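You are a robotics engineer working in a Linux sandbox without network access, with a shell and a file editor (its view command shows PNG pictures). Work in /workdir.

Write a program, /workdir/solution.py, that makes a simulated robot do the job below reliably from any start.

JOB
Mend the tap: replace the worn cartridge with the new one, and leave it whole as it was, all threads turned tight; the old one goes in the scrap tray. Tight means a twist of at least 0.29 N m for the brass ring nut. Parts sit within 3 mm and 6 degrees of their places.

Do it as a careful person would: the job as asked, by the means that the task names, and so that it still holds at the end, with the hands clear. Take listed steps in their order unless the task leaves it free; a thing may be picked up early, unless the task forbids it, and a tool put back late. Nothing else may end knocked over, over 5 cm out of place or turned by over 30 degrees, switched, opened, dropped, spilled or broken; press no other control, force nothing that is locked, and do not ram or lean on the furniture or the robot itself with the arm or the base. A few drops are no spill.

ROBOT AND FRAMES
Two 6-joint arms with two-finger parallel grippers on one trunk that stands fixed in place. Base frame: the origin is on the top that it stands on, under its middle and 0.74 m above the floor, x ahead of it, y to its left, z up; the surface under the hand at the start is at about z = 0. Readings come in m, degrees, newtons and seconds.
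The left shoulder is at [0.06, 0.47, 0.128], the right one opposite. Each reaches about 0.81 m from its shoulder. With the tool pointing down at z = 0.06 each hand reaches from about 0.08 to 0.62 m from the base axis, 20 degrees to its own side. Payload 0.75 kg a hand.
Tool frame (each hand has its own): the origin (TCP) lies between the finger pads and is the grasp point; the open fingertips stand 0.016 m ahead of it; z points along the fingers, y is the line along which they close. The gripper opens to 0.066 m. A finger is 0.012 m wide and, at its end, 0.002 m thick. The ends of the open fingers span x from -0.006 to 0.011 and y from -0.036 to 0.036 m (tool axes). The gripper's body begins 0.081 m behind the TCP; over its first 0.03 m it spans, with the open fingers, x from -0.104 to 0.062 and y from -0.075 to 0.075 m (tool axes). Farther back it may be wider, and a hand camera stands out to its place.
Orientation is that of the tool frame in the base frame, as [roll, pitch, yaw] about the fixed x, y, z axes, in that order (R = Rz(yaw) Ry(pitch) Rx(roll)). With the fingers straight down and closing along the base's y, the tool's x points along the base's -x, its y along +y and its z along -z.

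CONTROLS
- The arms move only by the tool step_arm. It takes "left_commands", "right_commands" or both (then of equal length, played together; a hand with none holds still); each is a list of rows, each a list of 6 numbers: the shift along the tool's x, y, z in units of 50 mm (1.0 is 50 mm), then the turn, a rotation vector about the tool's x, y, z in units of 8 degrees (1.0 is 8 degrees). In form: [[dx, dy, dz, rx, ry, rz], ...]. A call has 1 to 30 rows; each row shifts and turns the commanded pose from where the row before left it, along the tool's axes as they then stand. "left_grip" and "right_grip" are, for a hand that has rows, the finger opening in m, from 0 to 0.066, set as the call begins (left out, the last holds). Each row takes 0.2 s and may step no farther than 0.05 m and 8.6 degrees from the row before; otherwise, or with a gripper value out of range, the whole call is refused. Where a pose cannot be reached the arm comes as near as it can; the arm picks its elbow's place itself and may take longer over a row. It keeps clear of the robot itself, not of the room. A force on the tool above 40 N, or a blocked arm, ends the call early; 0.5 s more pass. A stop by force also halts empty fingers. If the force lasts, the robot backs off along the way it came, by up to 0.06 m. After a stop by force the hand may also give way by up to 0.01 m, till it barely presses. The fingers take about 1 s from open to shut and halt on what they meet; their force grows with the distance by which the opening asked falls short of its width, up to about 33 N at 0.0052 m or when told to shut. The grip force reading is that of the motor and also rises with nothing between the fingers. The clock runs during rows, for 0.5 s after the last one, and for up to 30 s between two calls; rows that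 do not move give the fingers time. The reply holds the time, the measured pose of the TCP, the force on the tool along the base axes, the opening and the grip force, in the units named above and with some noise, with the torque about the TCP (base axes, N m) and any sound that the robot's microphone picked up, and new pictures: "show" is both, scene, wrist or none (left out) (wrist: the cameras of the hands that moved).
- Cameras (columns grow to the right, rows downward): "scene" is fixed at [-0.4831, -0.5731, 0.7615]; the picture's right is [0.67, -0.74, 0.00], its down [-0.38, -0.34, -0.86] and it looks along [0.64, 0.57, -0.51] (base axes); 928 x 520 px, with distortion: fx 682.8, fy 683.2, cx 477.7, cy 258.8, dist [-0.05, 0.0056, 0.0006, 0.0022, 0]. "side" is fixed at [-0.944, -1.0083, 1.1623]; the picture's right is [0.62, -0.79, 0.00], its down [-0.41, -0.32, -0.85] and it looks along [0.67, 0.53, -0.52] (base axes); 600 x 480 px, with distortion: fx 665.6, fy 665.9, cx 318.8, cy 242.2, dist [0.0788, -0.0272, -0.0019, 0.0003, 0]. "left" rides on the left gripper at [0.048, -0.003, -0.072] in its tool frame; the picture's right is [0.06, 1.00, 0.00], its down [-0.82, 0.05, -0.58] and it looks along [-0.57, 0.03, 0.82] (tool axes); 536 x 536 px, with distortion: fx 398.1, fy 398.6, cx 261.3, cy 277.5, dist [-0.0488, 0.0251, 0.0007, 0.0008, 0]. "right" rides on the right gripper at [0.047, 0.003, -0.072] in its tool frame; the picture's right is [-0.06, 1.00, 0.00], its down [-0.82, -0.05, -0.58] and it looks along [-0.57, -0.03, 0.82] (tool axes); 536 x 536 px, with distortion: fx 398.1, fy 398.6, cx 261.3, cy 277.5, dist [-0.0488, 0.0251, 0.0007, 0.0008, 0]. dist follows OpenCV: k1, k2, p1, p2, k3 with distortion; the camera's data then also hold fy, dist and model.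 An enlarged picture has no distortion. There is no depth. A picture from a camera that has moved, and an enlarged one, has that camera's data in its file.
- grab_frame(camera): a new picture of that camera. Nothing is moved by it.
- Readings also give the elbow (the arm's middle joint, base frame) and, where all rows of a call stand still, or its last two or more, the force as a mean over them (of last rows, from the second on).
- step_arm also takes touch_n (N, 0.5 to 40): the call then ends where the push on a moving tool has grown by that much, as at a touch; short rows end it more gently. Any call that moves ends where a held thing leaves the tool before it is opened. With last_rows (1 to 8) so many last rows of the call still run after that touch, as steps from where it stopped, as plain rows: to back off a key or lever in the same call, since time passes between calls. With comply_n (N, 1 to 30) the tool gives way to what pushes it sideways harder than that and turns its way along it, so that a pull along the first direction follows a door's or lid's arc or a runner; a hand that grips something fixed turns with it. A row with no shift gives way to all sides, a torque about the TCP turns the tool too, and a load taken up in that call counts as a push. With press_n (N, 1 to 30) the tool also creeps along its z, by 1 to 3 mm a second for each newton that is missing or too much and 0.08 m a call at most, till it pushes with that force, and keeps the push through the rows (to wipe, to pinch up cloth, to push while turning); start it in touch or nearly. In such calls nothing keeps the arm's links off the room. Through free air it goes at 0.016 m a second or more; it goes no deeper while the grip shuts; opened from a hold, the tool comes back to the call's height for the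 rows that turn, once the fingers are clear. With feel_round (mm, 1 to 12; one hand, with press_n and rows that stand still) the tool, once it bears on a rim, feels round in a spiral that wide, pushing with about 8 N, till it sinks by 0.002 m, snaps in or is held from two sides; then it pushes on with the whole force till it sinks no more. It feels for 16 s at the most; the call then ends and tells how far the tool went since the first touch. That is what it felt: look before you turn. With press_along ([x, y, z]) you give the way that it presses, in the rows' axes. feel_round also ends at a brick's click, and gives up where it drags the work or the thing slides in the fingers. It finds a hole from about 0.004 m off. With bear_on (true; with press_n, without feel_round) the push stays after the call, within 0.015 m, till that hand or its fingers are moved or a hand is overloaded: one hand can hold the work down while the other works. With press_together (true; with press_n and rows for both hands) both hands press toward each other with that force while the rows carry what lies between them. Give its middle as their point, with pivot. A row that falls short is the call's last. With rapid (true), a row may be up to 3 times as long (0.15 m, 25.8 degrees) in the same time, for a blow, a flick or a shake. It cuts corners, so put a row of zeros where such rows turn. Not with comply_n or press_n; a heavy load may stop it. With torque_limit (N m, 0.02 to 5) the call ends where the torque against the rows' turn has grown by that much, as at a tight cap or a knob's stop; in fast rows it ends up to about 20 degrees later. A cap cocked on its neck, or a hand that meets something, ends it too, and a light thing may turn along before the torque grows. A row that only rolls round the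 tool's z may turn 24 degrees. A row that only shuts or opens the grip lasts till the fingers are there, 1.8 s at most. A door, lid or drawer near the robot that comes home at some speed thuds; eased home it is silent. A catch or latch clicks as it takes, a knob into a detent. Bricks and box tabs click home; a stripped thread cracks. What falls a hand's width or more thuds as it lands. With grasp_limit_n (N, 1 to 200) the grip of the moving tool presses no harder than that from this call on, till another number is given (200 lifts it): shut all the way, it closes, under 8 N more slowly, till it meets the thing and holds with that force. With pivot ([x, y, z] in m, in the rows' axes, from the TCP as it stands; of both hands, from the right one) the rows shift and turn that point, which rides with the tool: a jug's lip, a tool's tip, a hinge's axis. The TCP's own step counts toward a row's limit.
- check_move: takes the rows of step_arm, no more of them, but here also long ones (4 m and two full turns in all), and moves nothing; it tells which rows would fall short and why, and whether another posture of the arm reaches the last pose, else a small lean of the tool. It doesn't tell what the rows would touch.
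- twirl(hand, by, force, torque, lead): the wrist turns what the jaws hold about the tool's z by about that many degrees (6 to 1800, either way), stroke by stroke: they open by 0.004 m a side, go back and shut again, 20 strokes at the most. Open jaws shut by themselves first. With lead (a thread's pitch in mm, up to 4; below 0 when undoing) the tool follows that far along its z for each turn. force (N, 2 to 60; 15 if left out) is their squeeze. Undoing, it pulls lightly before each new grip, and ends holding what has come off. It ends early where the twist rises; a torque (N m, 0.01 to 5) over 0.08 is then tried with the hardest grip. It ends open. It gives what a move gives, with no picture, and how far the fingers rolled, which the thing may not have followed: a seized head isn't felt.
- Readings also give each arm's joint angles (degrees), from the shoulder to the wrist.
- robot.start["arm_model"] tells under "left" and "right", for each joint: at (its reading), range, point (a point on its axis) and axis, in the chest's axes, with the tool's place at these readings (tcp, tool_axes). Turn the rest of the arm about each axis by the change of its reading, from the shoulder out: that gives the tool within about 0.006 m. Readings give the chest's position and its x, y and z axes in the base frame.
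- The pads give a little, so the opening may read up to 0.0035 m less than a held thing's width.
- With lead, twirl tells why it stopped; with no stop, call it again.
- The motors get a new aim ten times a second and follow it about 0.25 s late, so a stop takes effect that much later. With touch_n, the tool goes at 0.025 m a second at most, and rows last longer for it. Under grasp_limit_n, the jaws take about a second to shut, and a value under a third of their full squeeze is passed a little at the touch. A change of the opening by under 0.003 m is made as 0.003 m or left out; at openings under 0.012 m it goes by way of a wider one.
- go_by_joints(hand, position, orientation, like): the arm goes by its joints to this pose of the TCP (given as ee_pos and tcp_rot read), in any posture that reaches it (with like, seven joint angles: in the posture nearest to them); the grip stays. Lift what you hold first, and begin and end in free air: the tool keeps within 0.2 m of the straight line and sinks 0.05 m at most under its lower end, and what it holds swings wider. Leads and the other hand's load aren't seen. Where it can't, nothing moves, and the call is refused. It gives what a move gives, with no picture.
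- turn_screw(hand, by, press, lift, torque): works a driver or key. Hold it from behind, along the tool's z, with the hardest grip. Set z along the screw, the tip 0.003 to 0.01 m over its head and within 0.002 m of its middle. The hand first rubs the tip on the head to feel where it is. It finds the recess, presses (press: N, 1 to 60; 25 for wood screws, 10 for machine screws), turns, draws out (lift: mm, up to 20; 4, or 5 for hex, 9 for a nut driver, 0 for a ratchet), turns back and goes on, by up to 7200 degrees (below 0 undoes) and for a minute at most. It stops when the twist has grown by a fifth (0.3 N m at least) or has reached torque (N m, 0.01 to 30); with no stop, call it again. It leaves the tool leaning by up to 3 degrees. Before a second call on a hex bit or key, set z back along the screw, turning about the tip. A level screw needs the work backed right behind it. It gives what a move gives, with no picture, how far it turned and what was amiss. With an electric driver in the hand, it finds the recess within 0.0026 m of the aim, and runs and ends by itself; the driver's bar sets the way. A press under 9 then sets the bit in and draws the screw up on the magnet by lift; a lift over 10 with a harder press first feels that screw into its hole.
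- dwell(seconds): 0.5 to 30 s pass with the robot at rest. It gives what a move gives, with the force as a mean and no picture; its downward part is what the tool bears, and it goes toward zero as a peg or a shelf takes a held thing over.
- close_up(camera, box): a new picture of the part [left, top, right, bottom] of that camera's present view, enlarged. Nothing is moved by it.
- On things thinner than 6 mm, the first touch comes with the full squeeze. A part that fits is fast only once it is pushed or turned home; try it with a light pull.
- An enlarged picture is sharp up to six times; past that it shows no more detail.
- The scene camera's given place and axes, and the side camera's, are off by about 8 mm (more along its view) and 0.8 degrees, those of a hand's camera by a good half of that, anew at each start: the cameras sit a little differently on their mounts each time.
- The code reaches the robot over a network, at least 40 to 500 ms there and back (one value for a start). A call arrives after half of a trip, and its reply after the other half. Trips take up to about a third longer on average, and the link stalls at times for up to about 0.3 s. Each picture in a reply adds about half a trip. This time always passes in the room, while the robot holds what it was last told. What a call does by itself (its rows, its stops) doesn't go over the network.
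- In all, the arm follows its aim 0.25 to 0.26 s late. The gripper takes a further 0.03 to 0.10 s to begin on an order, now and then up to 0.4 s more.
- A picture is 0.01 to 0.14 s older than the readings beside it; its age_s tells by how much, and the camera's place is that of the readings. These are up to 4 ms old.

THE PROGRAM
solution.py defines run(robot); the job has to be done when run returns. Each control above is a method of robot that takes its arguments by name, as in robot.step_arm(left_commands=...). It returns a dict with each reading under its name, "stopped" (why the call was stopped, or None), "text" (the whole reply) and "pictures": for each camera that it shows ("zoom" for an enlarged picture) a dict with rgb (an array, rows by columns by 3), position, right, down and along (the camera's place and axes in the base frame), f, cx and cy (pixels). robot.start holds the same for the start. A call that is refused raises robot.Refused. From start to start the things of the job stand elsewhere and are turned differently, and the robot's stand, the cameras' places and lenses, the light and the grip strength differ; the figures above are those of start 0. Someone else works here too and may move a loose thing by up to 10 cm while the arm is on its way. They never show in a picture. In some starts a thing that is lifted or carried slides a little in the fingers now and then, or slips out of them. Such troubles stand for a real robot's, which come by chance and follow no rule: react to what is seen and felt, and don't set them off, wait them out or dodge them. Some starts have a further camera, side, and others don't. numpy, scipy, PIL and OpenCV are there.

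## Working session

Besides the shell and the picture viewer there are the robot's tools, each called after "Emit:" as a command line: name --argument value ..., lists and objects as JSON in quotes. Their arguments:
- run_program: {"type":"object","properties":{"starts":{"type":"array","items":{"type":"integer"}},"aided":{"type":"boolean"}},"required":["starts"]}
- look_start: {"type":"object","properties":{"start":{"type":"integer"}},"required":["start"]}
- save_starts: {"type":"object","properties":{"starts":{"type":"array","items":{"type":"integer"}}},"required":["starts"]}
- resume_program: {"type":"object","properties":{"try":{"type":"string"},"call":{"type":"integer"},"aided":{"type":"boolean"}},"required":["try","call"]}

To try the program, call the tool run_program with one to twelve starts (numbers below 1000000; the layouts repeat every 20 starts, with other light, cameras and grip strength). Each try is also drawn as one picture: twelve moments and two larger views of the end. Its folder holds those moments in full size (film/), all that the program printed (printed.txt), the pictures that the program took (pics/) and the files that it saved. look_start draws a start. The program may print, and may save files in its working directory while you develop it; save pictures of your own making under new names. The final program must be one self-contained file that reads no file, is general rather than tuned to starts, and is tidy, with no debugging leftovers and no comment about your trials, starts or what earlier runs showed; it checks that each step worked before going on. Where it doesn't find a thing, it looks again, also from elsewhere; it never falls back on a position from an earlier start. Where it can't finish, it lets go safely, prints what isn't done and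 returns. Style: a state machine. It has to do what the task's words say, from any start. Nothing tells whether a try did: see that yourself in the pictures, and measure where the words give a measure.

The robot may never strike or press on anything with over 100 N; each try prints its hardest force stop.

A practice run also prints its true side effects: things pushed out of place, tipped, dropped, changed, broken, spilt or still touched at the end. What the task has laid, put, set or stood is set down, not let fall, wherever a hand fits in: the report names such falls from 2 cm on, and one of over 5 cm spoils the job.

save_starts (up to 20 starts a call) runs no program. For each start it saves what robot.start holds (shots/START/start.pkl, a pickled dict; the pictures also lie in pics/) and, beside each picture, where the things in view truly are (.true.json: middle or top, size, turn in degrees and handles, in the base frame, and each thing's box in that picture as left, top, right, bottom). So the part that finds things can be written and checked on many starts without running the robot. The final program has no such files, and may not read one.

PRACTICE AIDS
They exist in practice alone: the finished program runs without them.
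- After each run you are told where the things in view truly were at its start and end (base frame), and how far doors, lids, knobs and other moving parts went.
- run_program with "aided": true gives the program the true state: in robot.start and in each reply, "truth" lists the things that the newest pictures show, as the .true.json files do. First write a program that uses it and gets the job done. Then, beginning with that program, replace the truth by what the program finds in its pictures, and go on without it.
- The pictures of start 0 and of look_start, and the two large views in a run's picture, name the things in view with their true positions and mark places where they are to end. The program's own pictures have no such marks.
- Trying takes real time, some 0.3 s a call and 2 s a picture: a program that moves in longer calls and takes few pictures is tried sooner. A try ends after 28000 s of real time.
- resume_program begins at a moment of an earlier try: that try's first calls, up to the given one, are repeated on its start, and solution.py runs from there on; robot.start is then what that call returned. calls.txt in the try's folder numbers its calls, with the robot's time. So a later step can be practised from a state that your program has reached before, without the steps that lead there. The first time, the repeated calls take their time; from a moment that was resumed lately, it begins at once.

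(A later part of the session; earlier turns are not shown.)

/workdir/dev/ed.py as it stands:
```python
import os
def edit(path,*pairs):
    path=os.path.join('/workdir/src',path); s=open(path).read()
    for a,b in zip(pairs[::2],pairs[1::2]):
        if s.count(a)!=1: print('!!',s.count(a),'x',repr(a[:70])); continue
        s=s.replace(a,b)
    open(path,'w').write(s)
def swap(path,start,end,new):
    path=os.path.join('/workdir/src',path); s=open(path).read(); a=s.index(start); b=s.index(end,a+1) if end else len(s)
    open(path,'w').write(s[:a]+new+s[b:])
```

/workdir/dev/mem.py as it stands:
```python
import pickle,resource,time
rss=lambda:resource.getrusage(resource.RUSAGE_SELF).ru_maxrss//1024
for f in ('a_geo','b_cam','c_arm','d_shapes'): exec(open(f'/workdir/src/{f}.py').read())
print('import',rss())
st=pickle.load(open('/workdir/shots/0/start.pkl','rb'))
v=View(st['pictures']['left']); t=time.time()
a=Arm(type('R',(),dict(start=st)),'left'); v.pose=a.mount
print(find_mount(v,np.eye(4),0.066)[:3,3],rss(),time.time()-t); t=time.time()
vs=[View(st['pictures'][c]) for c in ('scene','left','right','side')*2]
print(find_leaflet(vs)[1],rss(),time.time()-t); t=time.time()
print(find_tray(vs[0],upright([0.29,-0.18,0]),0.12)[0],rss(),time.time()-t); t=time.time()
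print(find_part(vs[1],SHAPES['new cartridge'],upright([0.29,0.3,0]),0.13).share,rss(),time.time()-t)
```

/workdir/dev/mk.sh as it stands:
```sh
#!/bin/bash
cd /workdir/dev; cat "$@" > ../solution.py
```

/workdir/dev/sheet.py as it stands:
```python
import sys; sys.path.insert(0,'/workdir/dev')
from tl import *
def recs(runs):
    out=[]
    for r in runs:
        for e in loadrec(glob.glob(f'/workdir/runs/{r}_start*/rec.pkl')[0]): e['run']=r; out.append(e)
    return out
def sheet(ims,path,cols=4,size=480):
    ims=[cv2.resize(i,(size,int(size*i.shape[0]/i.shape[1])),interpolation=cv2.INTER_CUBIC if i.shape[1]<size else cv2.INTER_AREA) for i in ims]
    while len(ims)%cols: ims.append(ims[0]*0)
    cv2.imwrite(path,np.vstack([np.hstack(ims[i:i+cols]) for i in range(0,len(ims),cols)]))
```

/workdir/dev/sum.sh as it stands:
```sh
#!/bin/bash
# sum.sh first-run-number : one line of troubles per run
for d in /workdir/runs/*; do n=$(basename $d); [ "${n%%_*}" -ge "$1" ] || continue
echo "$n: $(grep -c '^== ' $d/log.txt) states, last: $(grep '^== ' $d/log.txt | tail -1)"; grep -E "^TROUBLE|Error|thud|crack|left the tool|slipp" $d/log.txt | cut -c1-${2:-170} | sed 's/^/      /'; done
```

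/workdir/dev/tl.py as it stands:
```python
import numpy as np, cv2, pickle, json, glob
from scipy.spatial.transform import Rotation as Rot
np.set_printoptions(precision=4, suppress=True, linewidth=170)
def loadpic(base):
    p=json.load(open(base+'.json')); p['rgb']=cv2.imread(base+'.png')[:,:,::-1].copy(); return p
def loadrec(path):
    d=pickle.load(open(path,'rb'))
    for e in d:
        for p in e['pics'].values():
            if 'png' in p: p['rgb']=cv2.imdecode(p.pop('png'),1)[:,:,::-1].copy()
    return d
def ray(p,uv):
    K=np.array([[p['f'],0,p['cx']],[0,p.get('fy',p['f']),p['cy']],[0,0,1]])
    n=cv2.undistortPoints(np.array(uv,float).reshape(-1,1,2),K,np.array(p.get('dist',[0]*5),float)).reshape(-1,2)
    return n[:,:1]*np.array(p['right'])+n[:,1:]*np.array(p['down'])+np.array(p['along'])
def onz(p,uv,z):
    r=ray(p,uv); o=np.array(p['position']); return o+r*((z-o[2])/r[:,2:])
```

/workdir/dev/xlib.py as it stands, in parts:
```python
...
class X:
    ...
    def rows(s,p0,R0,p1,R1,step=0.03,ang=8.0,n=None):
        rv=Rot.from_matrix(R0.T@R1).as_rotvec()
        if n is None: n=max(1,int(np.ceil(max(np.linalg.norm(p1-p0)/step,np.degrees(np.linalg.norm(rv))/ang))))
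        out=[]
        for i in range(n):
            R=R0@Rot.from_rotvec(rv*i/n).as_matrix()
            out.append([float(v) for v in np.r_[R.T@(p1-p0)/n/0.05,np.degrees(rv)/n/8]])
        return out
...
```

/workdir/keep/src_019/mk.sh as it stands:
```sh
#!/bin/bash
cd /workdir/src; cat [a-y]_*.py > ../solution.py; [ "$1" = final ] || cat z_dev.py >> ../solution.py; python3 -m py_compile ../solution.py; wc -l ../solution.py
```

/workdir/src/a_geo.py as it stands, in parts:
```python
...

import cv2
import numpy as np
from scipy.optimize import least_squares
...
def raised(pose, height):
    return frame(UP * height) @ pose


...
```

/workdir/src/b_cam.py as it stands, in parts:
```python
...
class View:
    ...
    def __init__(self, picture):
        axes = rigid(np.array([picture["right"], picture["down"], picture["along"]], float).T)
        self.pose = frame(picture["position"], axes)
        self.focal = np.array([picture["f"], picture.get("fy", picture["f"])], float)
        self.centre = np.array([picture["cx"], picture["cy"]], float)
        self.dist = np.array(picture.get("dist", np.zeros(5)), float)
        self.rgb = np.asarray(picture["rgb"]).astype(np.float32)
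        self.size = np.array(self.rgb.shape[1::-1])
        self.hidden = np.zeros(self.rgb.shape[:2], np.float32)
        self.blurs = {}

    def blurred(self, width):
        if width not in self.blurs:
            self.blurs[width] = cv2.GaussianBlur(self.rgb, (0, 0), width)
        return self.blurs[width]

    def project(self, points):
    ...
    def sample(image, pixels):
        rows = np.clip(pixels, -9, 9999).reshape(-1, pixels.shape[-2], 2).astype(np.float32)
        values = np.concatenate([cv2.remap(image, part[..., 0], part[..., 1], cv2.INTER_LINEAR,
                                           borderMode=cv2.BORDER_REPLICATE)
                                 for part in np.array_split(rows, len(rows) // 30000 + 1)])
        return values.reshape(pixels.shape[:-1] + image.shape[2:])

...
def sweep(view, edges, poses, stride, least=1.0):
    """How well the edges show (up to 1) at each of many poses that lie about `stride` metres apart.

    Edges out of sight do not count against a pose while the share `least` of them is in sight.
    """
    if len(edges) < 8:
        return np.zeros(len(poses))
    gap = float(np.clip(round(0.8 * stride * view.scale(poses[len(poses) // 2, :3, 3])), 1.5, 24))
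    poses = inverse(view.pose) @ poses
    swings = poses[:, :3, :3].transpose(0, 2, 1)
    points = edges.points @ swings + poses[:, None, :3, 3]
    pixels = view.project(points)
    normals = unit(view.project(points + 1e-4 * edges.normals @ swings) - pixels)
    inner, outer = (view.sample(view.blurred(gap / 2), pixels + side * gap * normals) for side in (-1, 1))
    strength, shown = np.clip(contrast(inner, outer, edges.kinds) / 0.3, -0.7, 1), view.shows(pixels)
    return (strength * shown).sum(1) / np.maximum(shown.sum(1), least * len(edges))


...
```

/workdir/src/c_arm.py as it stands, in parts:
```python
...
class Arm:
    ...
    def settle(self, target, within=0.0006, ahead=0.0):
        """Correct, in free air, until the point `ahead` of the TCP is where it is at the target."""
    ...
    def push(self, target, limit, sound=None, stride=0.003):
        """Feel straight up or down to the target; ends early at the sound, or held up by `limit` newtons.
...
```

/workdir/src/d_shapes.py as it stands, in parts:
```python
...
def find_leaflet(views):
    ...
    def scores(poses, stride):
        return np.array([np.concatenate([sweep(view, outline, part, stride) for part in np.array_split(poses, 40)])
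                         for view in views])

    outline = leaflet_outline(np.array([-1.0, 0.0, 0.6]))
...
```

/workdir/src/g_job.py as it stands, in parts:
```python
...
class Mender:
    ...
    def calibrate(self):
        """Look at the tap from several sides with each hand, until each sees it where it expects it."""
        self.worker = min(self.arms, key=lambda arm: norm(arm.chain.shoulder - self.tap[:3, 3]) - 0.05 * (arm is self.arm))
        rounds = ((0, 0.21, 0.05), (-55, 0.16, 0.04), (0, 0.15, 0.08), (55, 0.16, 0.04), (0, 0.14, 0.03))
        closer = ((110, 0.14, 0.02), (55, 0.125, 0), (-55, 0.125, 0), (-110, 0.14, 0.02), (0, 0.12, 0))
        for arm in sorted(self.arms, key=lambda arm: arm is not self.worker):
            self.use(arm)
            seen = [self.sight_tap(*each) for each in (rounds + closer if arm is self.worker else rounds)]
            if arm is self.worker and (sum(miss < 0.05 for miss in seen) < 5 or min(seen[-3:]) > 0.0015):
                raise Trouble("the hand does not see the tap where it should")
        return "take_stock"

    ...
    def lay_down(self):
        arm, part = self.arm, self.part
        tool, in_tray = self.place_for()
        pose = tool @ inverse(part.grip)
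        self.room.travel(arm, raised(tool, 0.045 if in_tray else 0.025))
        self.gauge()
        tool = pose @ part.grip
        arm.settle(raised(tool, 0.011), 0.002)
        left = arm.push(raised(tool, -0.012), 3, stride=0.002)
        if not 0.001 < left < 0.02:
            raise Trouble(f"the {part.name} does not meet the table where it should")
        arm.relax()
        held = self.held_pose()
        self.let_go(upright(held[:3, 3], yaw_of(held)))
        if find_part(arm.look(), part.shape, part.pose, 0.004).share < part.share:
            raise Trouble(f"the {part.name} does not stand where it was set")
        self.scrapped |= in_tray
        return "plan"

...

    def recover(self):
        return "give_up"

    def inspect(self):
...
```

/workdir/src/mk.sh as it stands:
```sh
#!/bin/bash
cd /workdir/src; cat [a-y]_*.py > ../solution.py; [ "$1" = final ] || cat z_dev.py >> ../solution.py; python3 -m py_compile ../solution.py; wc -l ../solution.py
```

```bash
cd /workdir/src && PYTHONPATH=/workdir/dev python3 - <<'E'
from ed import *
edit('a_geo.py','import cv2\n','from functools import lru_cache\n\nimport cv2\n')
edit('b_cam.py','''        self.blurs = {}

    def blurred(self, width):
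        if width not in self.blurs:
            self.blurs[width] = cv2.GaussianBlur(self.rgb, (0, 0), width)
        return self.blurs[width]
''','''
    @lru_cache(maxsize=8)
    def blurred(self, width):
        return cv2.GaussianBlur(self.rgb, (0, 0), width)
''','''        values = np.concatenate([cv2.remap(image, part[..., 0], part[..., 1], cv2.INTER_LINEAR,
                                           borderMode=cv2.BORDER_REPLICATE)
                                 for part in np.array_split(rows, len(rows) // 30000 + 1)])
''','''        values = cv2.remap(image, rows[..., 0], rows[..., 1], cv2.INTER_LINEAR, borderMode=cv2.BORDER_REPLICATE)
''','''        return np.zeros(len(poses))
''','''        return np.zeros(len(poses))
    if len(poses) > 900:
        return np.concatenate([sweep(view, edges, half, stride, least) for half in np.array_split(poses, 2)])
''')
edit('d_shapes.py','''        return np.array([np.concatenate([sweep(view, outline, part, stride) for part in np.array_split(poses, 40)])
                         for view in views])
''','''        return np.array([sweep(view, outline, poses, stride) for view in views])
''')
E
cd ..; python3 dev/mem.py; awk '/== take_off lever/{f=1} f' runs/020_start6/log.txt | cut -c1-200; echo; awk '/== pick_up worn/{f=1} f' runs/020_start2/log.txt | cut -c1-200
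```

```text
import 91
[ 0.04609984  0.00017497 -0.06664975] 118 0.27057528495788574
0.6392889730755638 203 4.733273983001709
0.9936893432497378 203 0.24968743324279785
0.21 203 0.3220863342285156
== take_off lever t254 cpu150
    travel left [  0.7   0.4 197.9] tilt[ 0.1 -0. ] hd179 t266
    settle [ -0.1  -0.3 182.8] tilt[ 0.1 -0. ] hd179 miss [-0.1 -0.3 -0.2]
    settle [ -0.2  -0.1 163.2] tilt[ 0.1 -0. ] hd179 miss [-0.2 -0.1  0.2]
    grip 0 -> 47.4 31.4
    ! t274 None ['heard: pop']
      step [ -0.4   0.2 166.1] tilt[-0.1  0.1] hd179 load -0.0 F -8.1 w47.4
      step [ -0.3   0.  170.5] tilt[ 0. -0.] hd179 load -5.1 F -4.5 w47.4
    push to 171.0 (25,) left 0.5 [ -0.3   0.  170.5] tilt[ 0. -0.] hd179 F -4.5 held [  0.1  -0.  147.3] tilt[0.  0.1] hd-1
      step [ -0.2   0.2 170.9] tilt[ 0. -0.] hd179 load 0.0 F -2.0 w47.4
      step [ -0.2   0.1 170.9] tilt[ 0. -0.] hd179 load 0.0 F -1.7 w47.4
    ! t281 stopped in row 6 (left hand): the held thing left the tool; the commanded pose is now the measured one ['stopped in row 6 (left hand): the held thing left the tool; the commanded pose is no
    FORGET [-0.1  0.5  3.8  0.  -4.4 -0.1] [  58.1    5.7   89.7   -4.5   85.6 -126. ]
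TROUBLE take_off the left arm was stopped: stopped in row 6 (left hand): the held thing left the tool; the commanded pose is now the measured one t281
== recover lever t281 cpu151
== give_up lever t281 cpu151

== pick_up worn cartridge t808 cpu163
    travel left [ 41.2 421.9 328.7] tilt[ 0.  -1.5] hd-0 t818
    travel right [-158.6  -60.5  126.5] tilt[1.  0.3] hd76 t827
    fit#46 0.78 d[ 0.2  0.4  1.4  0.5 -0.2 -0.8] at [-147.8  -67.    -0.7] tilt[-0.4  0.3] hd-106 [([0.12, -0.013, 0.038], 0.0, -135.0, 0)]
    settle [-147.3  -67.5  104.9] tilt[-0.1 -0.1] hd75 miss [ 0.5 -0.5  0.6]
    fit#47 0.63 d[-0.6  0.2  0.2 -0.  -0.4 -0.5] at [-148.6  -67.3   -0.5] tilt[0.1 0.4] hd-105 [([0.12, -0.013, 0.038], 0.0, -135.0, 0)]
    settle [-149.5  -67.5   74.7] tilt[-0.1 -0.1] hd75 miss [-0.9 -0.3 -0.7]
    settle [-148.6  -67.8   55.7] tilt[ 0. -0.] hd75 miss [ 0.1 -0.5  0.2]
    grip 0 -> 22.4 31.9
    fit#48 0.63 d[ 2.3 -0.  -0.3 -0.1 -0.2 -0.1] at [-147.5  -66.6   25.2] tilt[0.  0.6] hd75 [([0.121, -0.014, 0.064], 0.026, -136.0, 1)]
== lay_down worn cartridge t854 cpu163
    travel right [-123.8 -230.9  246.6] tilt[-0.   0.2] hd75 t860
    find_tray (np.float64(0.69), array([ 153.6, -164.4]), -66)
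    travel right [-107.5 -212.   106.2] tilt[-0.  -0.3] hd75 t864
    fit#50 0.58 d[ 0.1 -0.  -0.2  0.   0.1  0. ] at [-106.6 -209.    49.3] tilt[ 0. -0.] hd75 [([0.161, -0.156, 0.101], 0.063, -136.0, 2)]
    settle [-108.4 -212.5   72.3] tilt[ 0.1 -0.2] hd75 miss [0.2 0.2 0.4]
      step [-108.8 -212.9   69.9] tilt[-0.1 -0.5] hd75 load 0.0 F 1.8 w22.4
      step [-108.6 -212.5   68.5] tilt[-0.1 -0.6] hd75 load 0.0 F 2.1 w22.4
      step [-108.3 -212.9   67. ] tilt[ 0.1 -0.6] hd75 load 0.4 F 0.9 w22.4
      step [-109.4 -212.5   66.2] tilt[-0.2 -0.4] hd75 load 0.0 F 1.7 w22.4
      step [-108.8 -213.2   64.9] tilt[-0.  -0.6] hd75 load 0.0 F 2.0 w22.4
      step [-109.9 -213.2   63.1] tilt[-0.2 -0.5] hd75 load 0.2 F 2.0 w22.4
      step [-108.7 -213.    61. ] tilt[-0.1 -0.6] hd75 load 0.3 F 2.2 w22.4
      step [-108.6 -212.7   58. ] tilt[-0.  -0.6] hd75 load 0.4 F 2.6 w22.4
      step [-108.5 -212.4   55.9] tilt[ 0.  -0.3] hd75 load 0.9 F 2.0 w22.4
      step [-108.5 -212.6   54. ] tilt[ 0.  -0.3] hd75 load 0.3 F 2.4 w22.4
      step [-108.7 -213.    51.9] tilt[ 0.  -0.2] hd75 load 0.7 F 2.2 w22.4
      step [-108.8 -213.3   49.5] tilt[-0.1 -0.6] hd75 load 0.5 F 3.0 w22.4
    push to 48.9 (3,) left 0.6 [-108.8 -213.3   49.5] tilt[-0.1 -0.6] hd75 F 3.0 held [-107.9 -210.5   -7.4] tilt[0.1 0.3] hd75
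TROUBLE lay_down the worn cartridge does not meet the table where it should t889
== recover worn cartridge t889 cpu163
== give_up worn cartridge t889 cpu163
```

View /workdir/runs/020_start6/film.png

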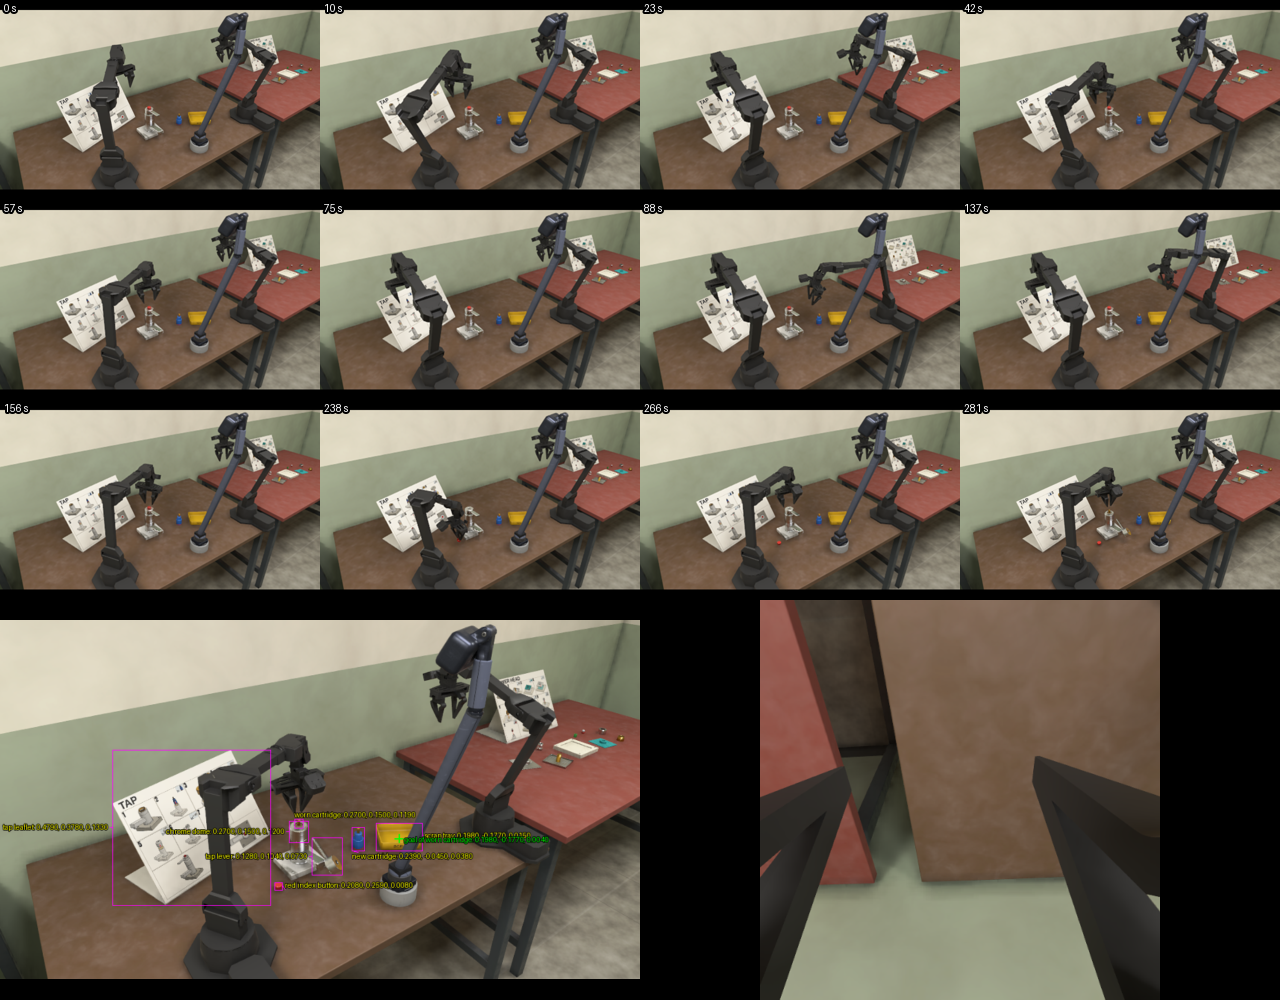

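```bash
cd /workdir/src && PYTHONPATH=/workdir/dev python3 - <<'E'
from ed import *
edit('g_job.py','''(55, 0.16, 0.04), (0, 0.14, 0.03))''','''(55, 0.16, 0.04), (0, 0.19, 0.17), (0, 0.12, 0.26),
                  (0, 0.14, 0.03))''',
'''        arm.settle(raised(tool, 0.011), 0.002)
        left = arm.push(raised(tool, -0.012), 3, stride=0.002)
        if not 0.001 < left < 0.02:''','''        arm.settle(raised(tool, 0.014), 0.002)
        left = arm.push(raised(tool, -0.02), 3, stride=0.0025)
        if not 0.001 < left < 0.031:''',
'''    def recover(self):
''','''    def recover(self):
        self.robot.dwell(seconds=5)
''')
E
./mk.sh; cd ../runs; rm -rf 020_start{1,3,4,5,8,9,10}
```

```text
1796 ../solution.py
```

Emit:
run_program --starts '[1,2,3,4,5,6,8]' --aided true

```text
start 1: the program ran to its end; ended at 1405 s after 767 calls; force stops 0; side effects: none; picture: runs/021_start1/film.png
truly, at the start (base frame, m): new cartridge middle [0.26, -0.007, 0.038], turned -89.0 degrees; chrome dome middle [0.32, 0.1, 0.12], turned -90.0 degrees; tap lever middle [0.283, 0.1, 0.157], turned -90.0 degrees; red index button middle [0.32, 0.1, 0.168], turned -90.0 degrees; scrap tray top [0.173, -0.117, 0.004], turned -77.0 degrees; tap leaflet middle [0.563, 0.433, 0.133], turned -105.0 degrees; scrap tray middle [0.173, -0.117, 0.015], turned -77.0 degrees
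truly, at the end (base frame, m): new cartridge middle [0.32, 0.1, 0.12], turned -73.0 degrees; chrome dome middle [0.32, 0.1, 0.12], turned -90.0 degrees; tap lever middle [0.283, 0.1, 0.157], turned -90.0 degrees; red index button middle [0.32, 0.1, 0.168], turned -92.0 degrees; worn cartridge middle [0.171, -0.124, 0.042], turned -74.0 degrees; scrap tray top [0.173, -0.117, 0.004], turned -77.0 degrees; tap leaflet middle [0.563, 0.433, 0.133], turned -105.0 degrees
The tap is mended and the worn cartridge is in the scrap tray.

start 2: the program ran to its end; ended at 1549 s after 823 calls; force stops 0; side effects: none; picture: runs/021_start2/film.png
truly, at the start (base frame, m): new cartridge middle [0.397, -0.054, 0.038], turned -160.0 degrees; chrome dome middle [0.27, 0.05, 0.12], turned -90.0 degrees; tap lever middle [0.233, 0.05, 0.157], turned -90.0 degrees; red index button middle [0.27, 0.05, 0.168], turned -90.0 degrees; scrap tray top [0.163, -0.151, 0.004], turned -65.0 degrees; scrap tray middle [0.163, -0.151, 0.015], turned -65.0 degrees; tap leaflet middle [0.449, 0.35, 0.133], turned -98.0 degrees
truly, at the end (base frame, m): new cartridge middle [0.27, 0.05, 0.12], turned -85.0 degrees; chrome dome middle [0.27, 0.05, 0.12], turned -90.0 degrees; tap lever middle [0.233, 0.051, 0.157], turned -91.0 degrees; red index button middle [0.27, 0.05, 0.168], turned -91.0 degrees; worn cartridge middle [0.162, -0.16, 0.042], turned -135.0 degrees; scrap tray top [0.163, -0.151, 0.004], turned -65.0 degrees; tap leaflet middle [0.449, 0.35, 0.133], turned -98.0 degrees
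The tap is mended and the worn cartridge is in the scrap tray.

start 3: the program ran to its end; ended at 1298 s after 833 calls; force stops 0; side effects: none; picture: runs/021_start3/film.png
truly, at the start (base frame, m): new cartridge middle [0.271, -0.081, 0.038], turned 117.0 degrees; chrome dome middle [0.27, 0.05, 0.12], turned -90.0 degrees; tap lever middle [0.233, 0.05, 0.157], turned -90.0 degrees; red index button middle [0.27, 0.05, 0.168], turned -90.0 degrees; scrap tray top [0.141, -0.13, 0.004], turned -79.0 degrees; scrap tray middle [0.141, -0.13, 0.015], turned -79.0 degrees; tap leaflet middle [0.502, 0.395, 0.133], turned -89.0 degrees
truly, at the end (base frame, m): new cartridge middle [0.27, 0.05, 0.12], turned -167.0 degrees; chrome dome middle [0.27, 0.05, 0.12], turned 15.0 degrees; tap lever middle [0.233, 0.05, 0.157], turned -90.0 degrees; red index button middle [0.27, 0.05, 0.168], turned -92.0 degrees; worn cartridge middle [0.141, -0.133, 0.042], turned -137.0 degrees; scrap tray top [0.141, -0.13, 0.004], turned -79.0 degrees; tap leaflet middle [0.502, 0.395, 0.133], turned -89.0 degrees
The tap is mended and the worn cartridge is in the scrap tray.

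start 4: the program ran to its end; ended at 651 s after 315 calls; force stops 0; side effects: none; picture: runs/021_start4/film.png
truly, at the start (base frame, m): new cartridge middle [0.425, -0.004, 0.038], turned 91.0 degrees; chrome dome middle [0.32, 0.1, 0.12], turned -90.0 degrees; tap lever middle [0.283, 0.1, 0.157], turned -90.0 degrees; red index button middle [0.32, 0.1, 0.168], turned -90.0 degrees; scrap tray top [0.211, -0.121, 0.004], turned -111.0 degrees; scrap tray middle [0.211, -0.121, 0.015], turned -111.0 degrees; tap leaflet middle [0.494, 0.382, 0.133], turned -81.0 degrees
truly, at the end (base frame, m): new cartridge middle [0.425, -0.004, 0.038], turned 91.0 degrees; white limit ring middle [0.202, 0.334, 0.005], turned -100.0 degrees; brass ring nut middle [0.105, 0.162, 0.01], turned 160.0 degrees; chrome dome middle [0.272, 0.284, 0.02], turned -152.0 degrees; tap lever middle [0.157, 0.244, 0.017], turned -89.0 degrees; red index button middle [0.256, 0.214, 0.008], turned 60.0 degrees; worn cartridge middle [0.115, 0.009, 0.038], turned -63.0 degrees; scrap tray top [0.211, -0.121, 0.004], turned -111.0 degrees; scrap tray middle [0.211, -0.121, 0.015], turned -111.0 degrees
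lay_down: the left arm was stopped: stopped in row 17 (left hand): the held thing left the tool; the commanded pose is now the measured one
Not done.

start 5: the program ran to its end; ended at 589 s after 359 calls; force stops 0; side effects: hk cartridge is still touched; picture: runs/021_start5/film.png
truly, at the start (base frame, m): new cartridge middle [0.134, 0.126, 0.038], turned -129.0 degrees; chrome dome middle [0.27, 0.15, 0.12], turned -90.0 degrees; tap lever middle [0.233, 0.15, 0.157], turned -90.0 degrees; red index button middle [0.27, 0.15, 0.168], turned -90.0 degrees; scrap tray top [0.342, -0.087, 0.004], turned -85.0 degrees; tap leaflet middle [0.467, 0.474, 0.133], turned -96.0 degrees
truly, at the end (base frame, m): new cartridge middle [0.271, 0.148, 0.169], turned -53.0 degrees; white limit ring middle [0.071, 0.226, 0.005], turned 150.0 degrees; brass ring nut middle [0.193, 0.365, 0.01], turned -154.0 degrees; chrome dome middle [0.148, 0.266, 0.02], turned 105.0 degrees; tap lever middle [0.281, 0.347, 0.017], turned 152.0 degrees; red index button middle [0.217, 0.266, 0.008], turned 60.0 degrees; worn cartridge middle [0.34, -0.09, 0.042], turned -151.0 degrees; scrap tray top [0.342, -0.087, 0.004], turned -85.0 degrees; scrap tray middle [0.342, -0.087, 0.015], turned -85.0 degrees; tap leaflet middle [0.467, 0.474, 0.133], turned -96.0 degrees
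put_on: the new cartridge does not sit right in the fingers
Not done.

start 6: the program ran to its end; ended at 1035 s after 626 calls; force stops 0; side effects: none; picture: runs/021_start6/film.png
truly, at the start (base frame, m): new cartridge middle [0.239, -0.045, 0.038], turned -59.0 degrees; chrome dome middle [0.27, 0.15, 0.12], turned -90.0 degrees; tap lever middle [0.233, 0.15, 0.157], turned -90.0 degrees; red index button middle [0.27, 0.15, 0.168], turned -90.0 degrees; scrap tray top [0.198, -0.177, 0.004], turned -121.0 degrees; tap leaflet middle [0.479, 0.378, 0.133], turned -70.0 degrees; scrap tray middle [0.198, -0.177, 0.015], turned -121.0 degrees
truly, at the end (base frame, m): new cartridge middle [0.269, 0.15, 0.12], turned -44.0 degrees; chrome dome middle [0.27, 0.15, 0.12], turned -91.0 degrees; tap lever middle [0.296, 0.289, 0.017], turned 93.0 degrees; red index button middle [0.207, 0.257, 0.008], turned 57.0 degrees; worn cartridge middle [0.198, -0.18, 0.042], turned -90.0 degrees; scrap tray top [0.198, -0.176, 0.004], turned -121.0 degrees; tap leaflet middle [0.479, 0.378, 0.133], turned -70.0 degrees; scrap tray middle [0.198, -0.176, 0.015], turned -121.0 degrees
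pick_up: the left arm was stopped: stopped in row 5 (left hand): the held thing left the tool; the commanded pose is now the measured one
Not done.

start 8: the program ran to its end; ended at 207 s after 95 calls; force stops 0; side effects: none; picture: runs/021_start8/film.png
truly, at the start (base frame, m): new cartridge middle [0.263, 0.129, 0.038], turned 179.0 degrees; chrome dome middle [0.22, 0.0, 0.12], turned -90.0 degrees; tap lever middle [0.183, 0.0, 0.157], turned -90.0 degrees; red index button middle [0.22, 0.0, 0.168], turned -90.0 degrees; scrap tray top [0.344, -0.109, 0.004], turned -138.0 degrees; scrap tray middle [0.344, -0.109, 0.015], turned -138.0 degrees; tap leaflet middle [0.512, 0.257, 0.133], turned -73.0 degrees
truly, at the end (base frame, m): new cartridge middle [0.263, 0.129, 0.038], turned 179.0 degrees; chrome dome middle [0.22, 0.0, 0.12], turned -90.0 degrees; tap lever middle [0.183, 0.0, 0.157], turned -90.0 degrees; red index button middle [0.183, -0.125, 0.008], turned 120.0 degrees; scrap tray top [0.344, -0.109, 0.004], turned -138.0 degrees; scrap tray middle [0.344, -0.109, 0.015], turned -138.0 degrees; tap leaflet middle [0.512, 0.257, 0.133], turned -73.0 degrees
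take_off: the hand cannot get at the lever on the tap
Not done.
```

```bash
cd /workdir/runs; ../dev/sum.sh 21; tail -22 021_start4/log.txt | cut -c1-220; echo; tail -16 021_start5/log.txt | cut -c1-220; echo; tail -16 021_start6/log.txt | cut -c1-220; python3 ../dev/show.py -3 021_start5: 54 55 56
```

```text
021_start1: 35 states, last: == inspect button t1400 cpu28
021_start2: 36 states, last: == inspect button t1543 cpu30
021_start3: 38 states, last: == inspect button t1293 cpu30
021_start4: 18 states, last: == give_up worn cartridge t645 cpu22
          ! t645 stopped in row 17 (left hand): the held thing left the tool; the commanded pose is now the measured one ['heard: thud', 'stopped in row 17 (left hand): the hel
      TROUBLE lay_down the left arm was stopped: stopped in row 17 (left hand): the held thing left the tool; the commanded pose is now the measured one t645
021_start5: 22 states, last: == give_up new cartridge t584 cpu23
      TROUBLE put_on the new cartridge does not sit right in the fingers t584
021_start6: 32 states, last: == give_up lever t1029 cpu27
          ! t1029 stopped in row 5 (left hand): the held thing left the tool; the commanded pose is now the measured one ['stopped in row 5 (left hand): the held thing left the
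      TROUBLE pick_up the left arm was stopped: stopped in row 5 (left hand): the held thing left the tool; the commanded pose is now the measured one t1029
021_start8: 9 states, last: == give_up lever t200 cpu19
      TROUBLE take_off the hand cannot get at the lever on the tap t200
      step [  0.1  -0.3 151.2] tilt[-0.1  0.4] hd-60 load -12.5 F -14.1 w22.4
      step [  0.2  -0.5 151.9] tilt[-0.1  0.4] hd-60 load -13.5 F -15.2 w22.4
      step [  0.2  -0.3 152.8] tilt[-0.   0.3] hd-60 load -12.2 F -12.4 w22.4
      step [  0.1  -0.2 153.4] tilt[-0.1  0.4] hd-60 load -9.4 F -14.4 w22.4
      step [  0.1  -0.2 153.9] tilt[-0.   0.3] hd-60 load -11.4 F -12.9 w22.4
      step [  0.2  -0.4 156.6] tilt[-0.1  0.4] hd-60 load -12.4 F -15.1 w22.4
      step [  0.2  -0.4 157.1] tilt[-0.   0.3] hd-60 load -12.1 F -12.4 w22.4
      step [ -0.   -0.1 158.9] tilt[-0.   0.3] hd-60 load -13.1 F -12.1 w22.4
      step [ -0.   -0.3 159.9] tilt[-0.   0.3] hd-60 load -9.1 F -10.5 w22.4
      step [ -0.2  -0.1 160.5] tilt[0.  0.2] hd-60 load -7.5 F -11.0 w22.4
      step [ -0.2  -0.5 162.1] tilt[0.  0.2] hd-60 load -8.5 F -11.5 w22.4
      step [  1.1  -2.2 170.9] tilt[ 0.6 -0.7] hd-60 load -8.5 F -4.1 w22.4
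    push to 169.0 (25,) left -1.9 [  1.1  -2.2 170.9] tilt[ 0.6 -0.7] hd-60 F -4.1 held [  2.2  -3.6 115.1] tilt[-0.7  0.7] hd-60
      step [  0.3  -1.  171.6] tilt[0.1 0. ] hd-60 load 0.0 F -1.7 w22.4
      step [  0.2  -1.1 171.6] tilt[0.1 0. ] hd-60 load 0.0 F 0.4 w22.4
    fit#46 0.67 d[ 1.1 -0.  -0.9 -0.1 -0.2 -0.2] at [  1.3  -2.1 121.9] tilt[-0.3 -0.1] hd-60 [([0.32, 0.099, 0.16], 0.123, -90.0, 0)]
== lay_down worn cartridge t639 cpu22
    ! t645 stopped in row 17 (left hand): the held thing left the tool; the commanded pose is now the measured one ['heard: thud', 'stopped in row 17 (left hand): the held thing left the tool; the commanded pose is now t
    FORGET [-28.5  -5.9  -4.7  -0.2   9.9 -58.3] [84.2 23.8 78.5 -0.9 76.8 52.6]
TROUBLE lay_down the left arm was stopped: stopped in row 17 (left hand): the held thing left the tool; the commanded pose is now the measured one t645
== recover worn cartridge t645 cpu22
== give_up worn cartridge t645 cpu22

== pick_up new cartridge t556 cpu23
    travel right [  33.  -611.8  332.8] tilt[0.3 0.6] hd1 t561
    travel left [-133.8  -17.9  123.4] tilt[0.7 0.3] hd-135 t568
    fit#54 0.72 d[ 0.   0.3  0.4 -0.6  0.5  0.1] at [-138.1  -25.8    0.4] tilt[0.5 0.6] hd1 [([0.134, 0.126, 0.038], 0.0, -129.0, 0)]
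    settle [-139.1  -25.9  104.5] tilt[ 0.2 -0. ] hd-134 miss [-1.  -0.1 -0.9]
    fit#55 0.72 d[-0.3 -0.   0.  -0.5  0.4 -0.1] at [-137.9  -25.8    0.4] tilt[0.4 0.5] hd0 [([0.134, 0.126, 0.038], 0.0, -129.0, 0)]
    settle [-138.1  -25.8   76.7] tilt[0.  0.5] hd-135 miss [-0.2  0.   0.3]
    settle [-137.3  -25.7   56.8] tilt[-0.1 -0. ] hd-134 miss [0.6 0.1 0.4]
    grip 0 -> 22.4 29.7
    fit#56 0.46 d[ 1.8  0.1 -3.6 -0.1  0.5 -0. ] at [-139.4  -25.5   24.3] tilt[-0.2 -0.7] hd-134 [([0.134, 0.127, 0.065], 0.027, -128.0, 3)]
== put_on new cartridge t579 cpu23
    travel left [ -0.6  -0.2 187.9] tilt[ 0.6 -0.6] hd-60 t584
    fit#57 0.22 d[-3.1 -0.  -2.5  0.1 -1.2  0. ] at [ -0.1  -0.4 125.4] tilt[-0.9  1.2] hd-60 [([0.27, 0.148, 0.169], 0.128, -53.0, 11)]
TROUBLE put_on the new cartridge does not sit right in the fingers t584
== recover new cartridge t584 cpu23
== give_up new cartridge t584 cpu23

      step [  0.4   0.6 132.7] tilt[ 0.3 -0.5] hd-59 load 0.0 F -5.5 w53.0
      step [  0.4   0.6 132.5] tilt[ 0.3 -0.5] hd-59 load 0.0 F -5.3 w53.0
    grip 66 -> 66.0 0.1
== pick_up lever t1015 cpu27
    travel left [ -5.7 138.2  76.6] tilt[-0.2  0.2] hd1 t1019
    fit#70 0.82 d[0.1 0.3 1.9 0.1 0.1 0.7] at [ -3.2 138.4   1. ] tilt[-0.1  0.1] hd-176 [([0.301, 0.29, 0.017], 0.0, 94.0, 0)]
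    settle [ -2.4 139.3  57.8] tilt[ 0.1 -0. ] hd4 miss [ 0.8  0.9 -0.3]
    fit#71 0.85 d[-0.2 -0.1 -0.4  0.1 -0.  -0. ] at [ -3.  138.5   0.7] tilt[0.  0.1] hd-176 [([0.301, 0.29, 0.017], 0.0, 94.0, 0)]
    settle [ -3.7 139.2  43.7] tilt[ 0.3 -0.1] hd4 miss [-0.6  0.7 -0. ]
    settle [ -2.7 138.8  23.6] tilt[ 0.1 -0.2] hd4 miss [ 0.3  0.2 -0. ]
    grip 0 -> 47.3 31.9
    ! t1029 stopped in row 5 (left hand): the held thing left the tool; the commanded pose is now the measured one ['stopped in row 5 (left hand): the held thing left the tool; the commanded pose is now the measured one'
    FORGET [ 0.1  4.1  2.7  0.1 -6.8 -0.8] [ 42.7  -4.1 130.7  -4.4  54.4  44.2]
TROUBLE pick_up the left arm was stopped: stopped in row 5 (left hand): the held thing left the tool; the commanded pose is now the measured one t1029
== recover lever t1029 cpu27
== give_up lever t1029 cpu27
```

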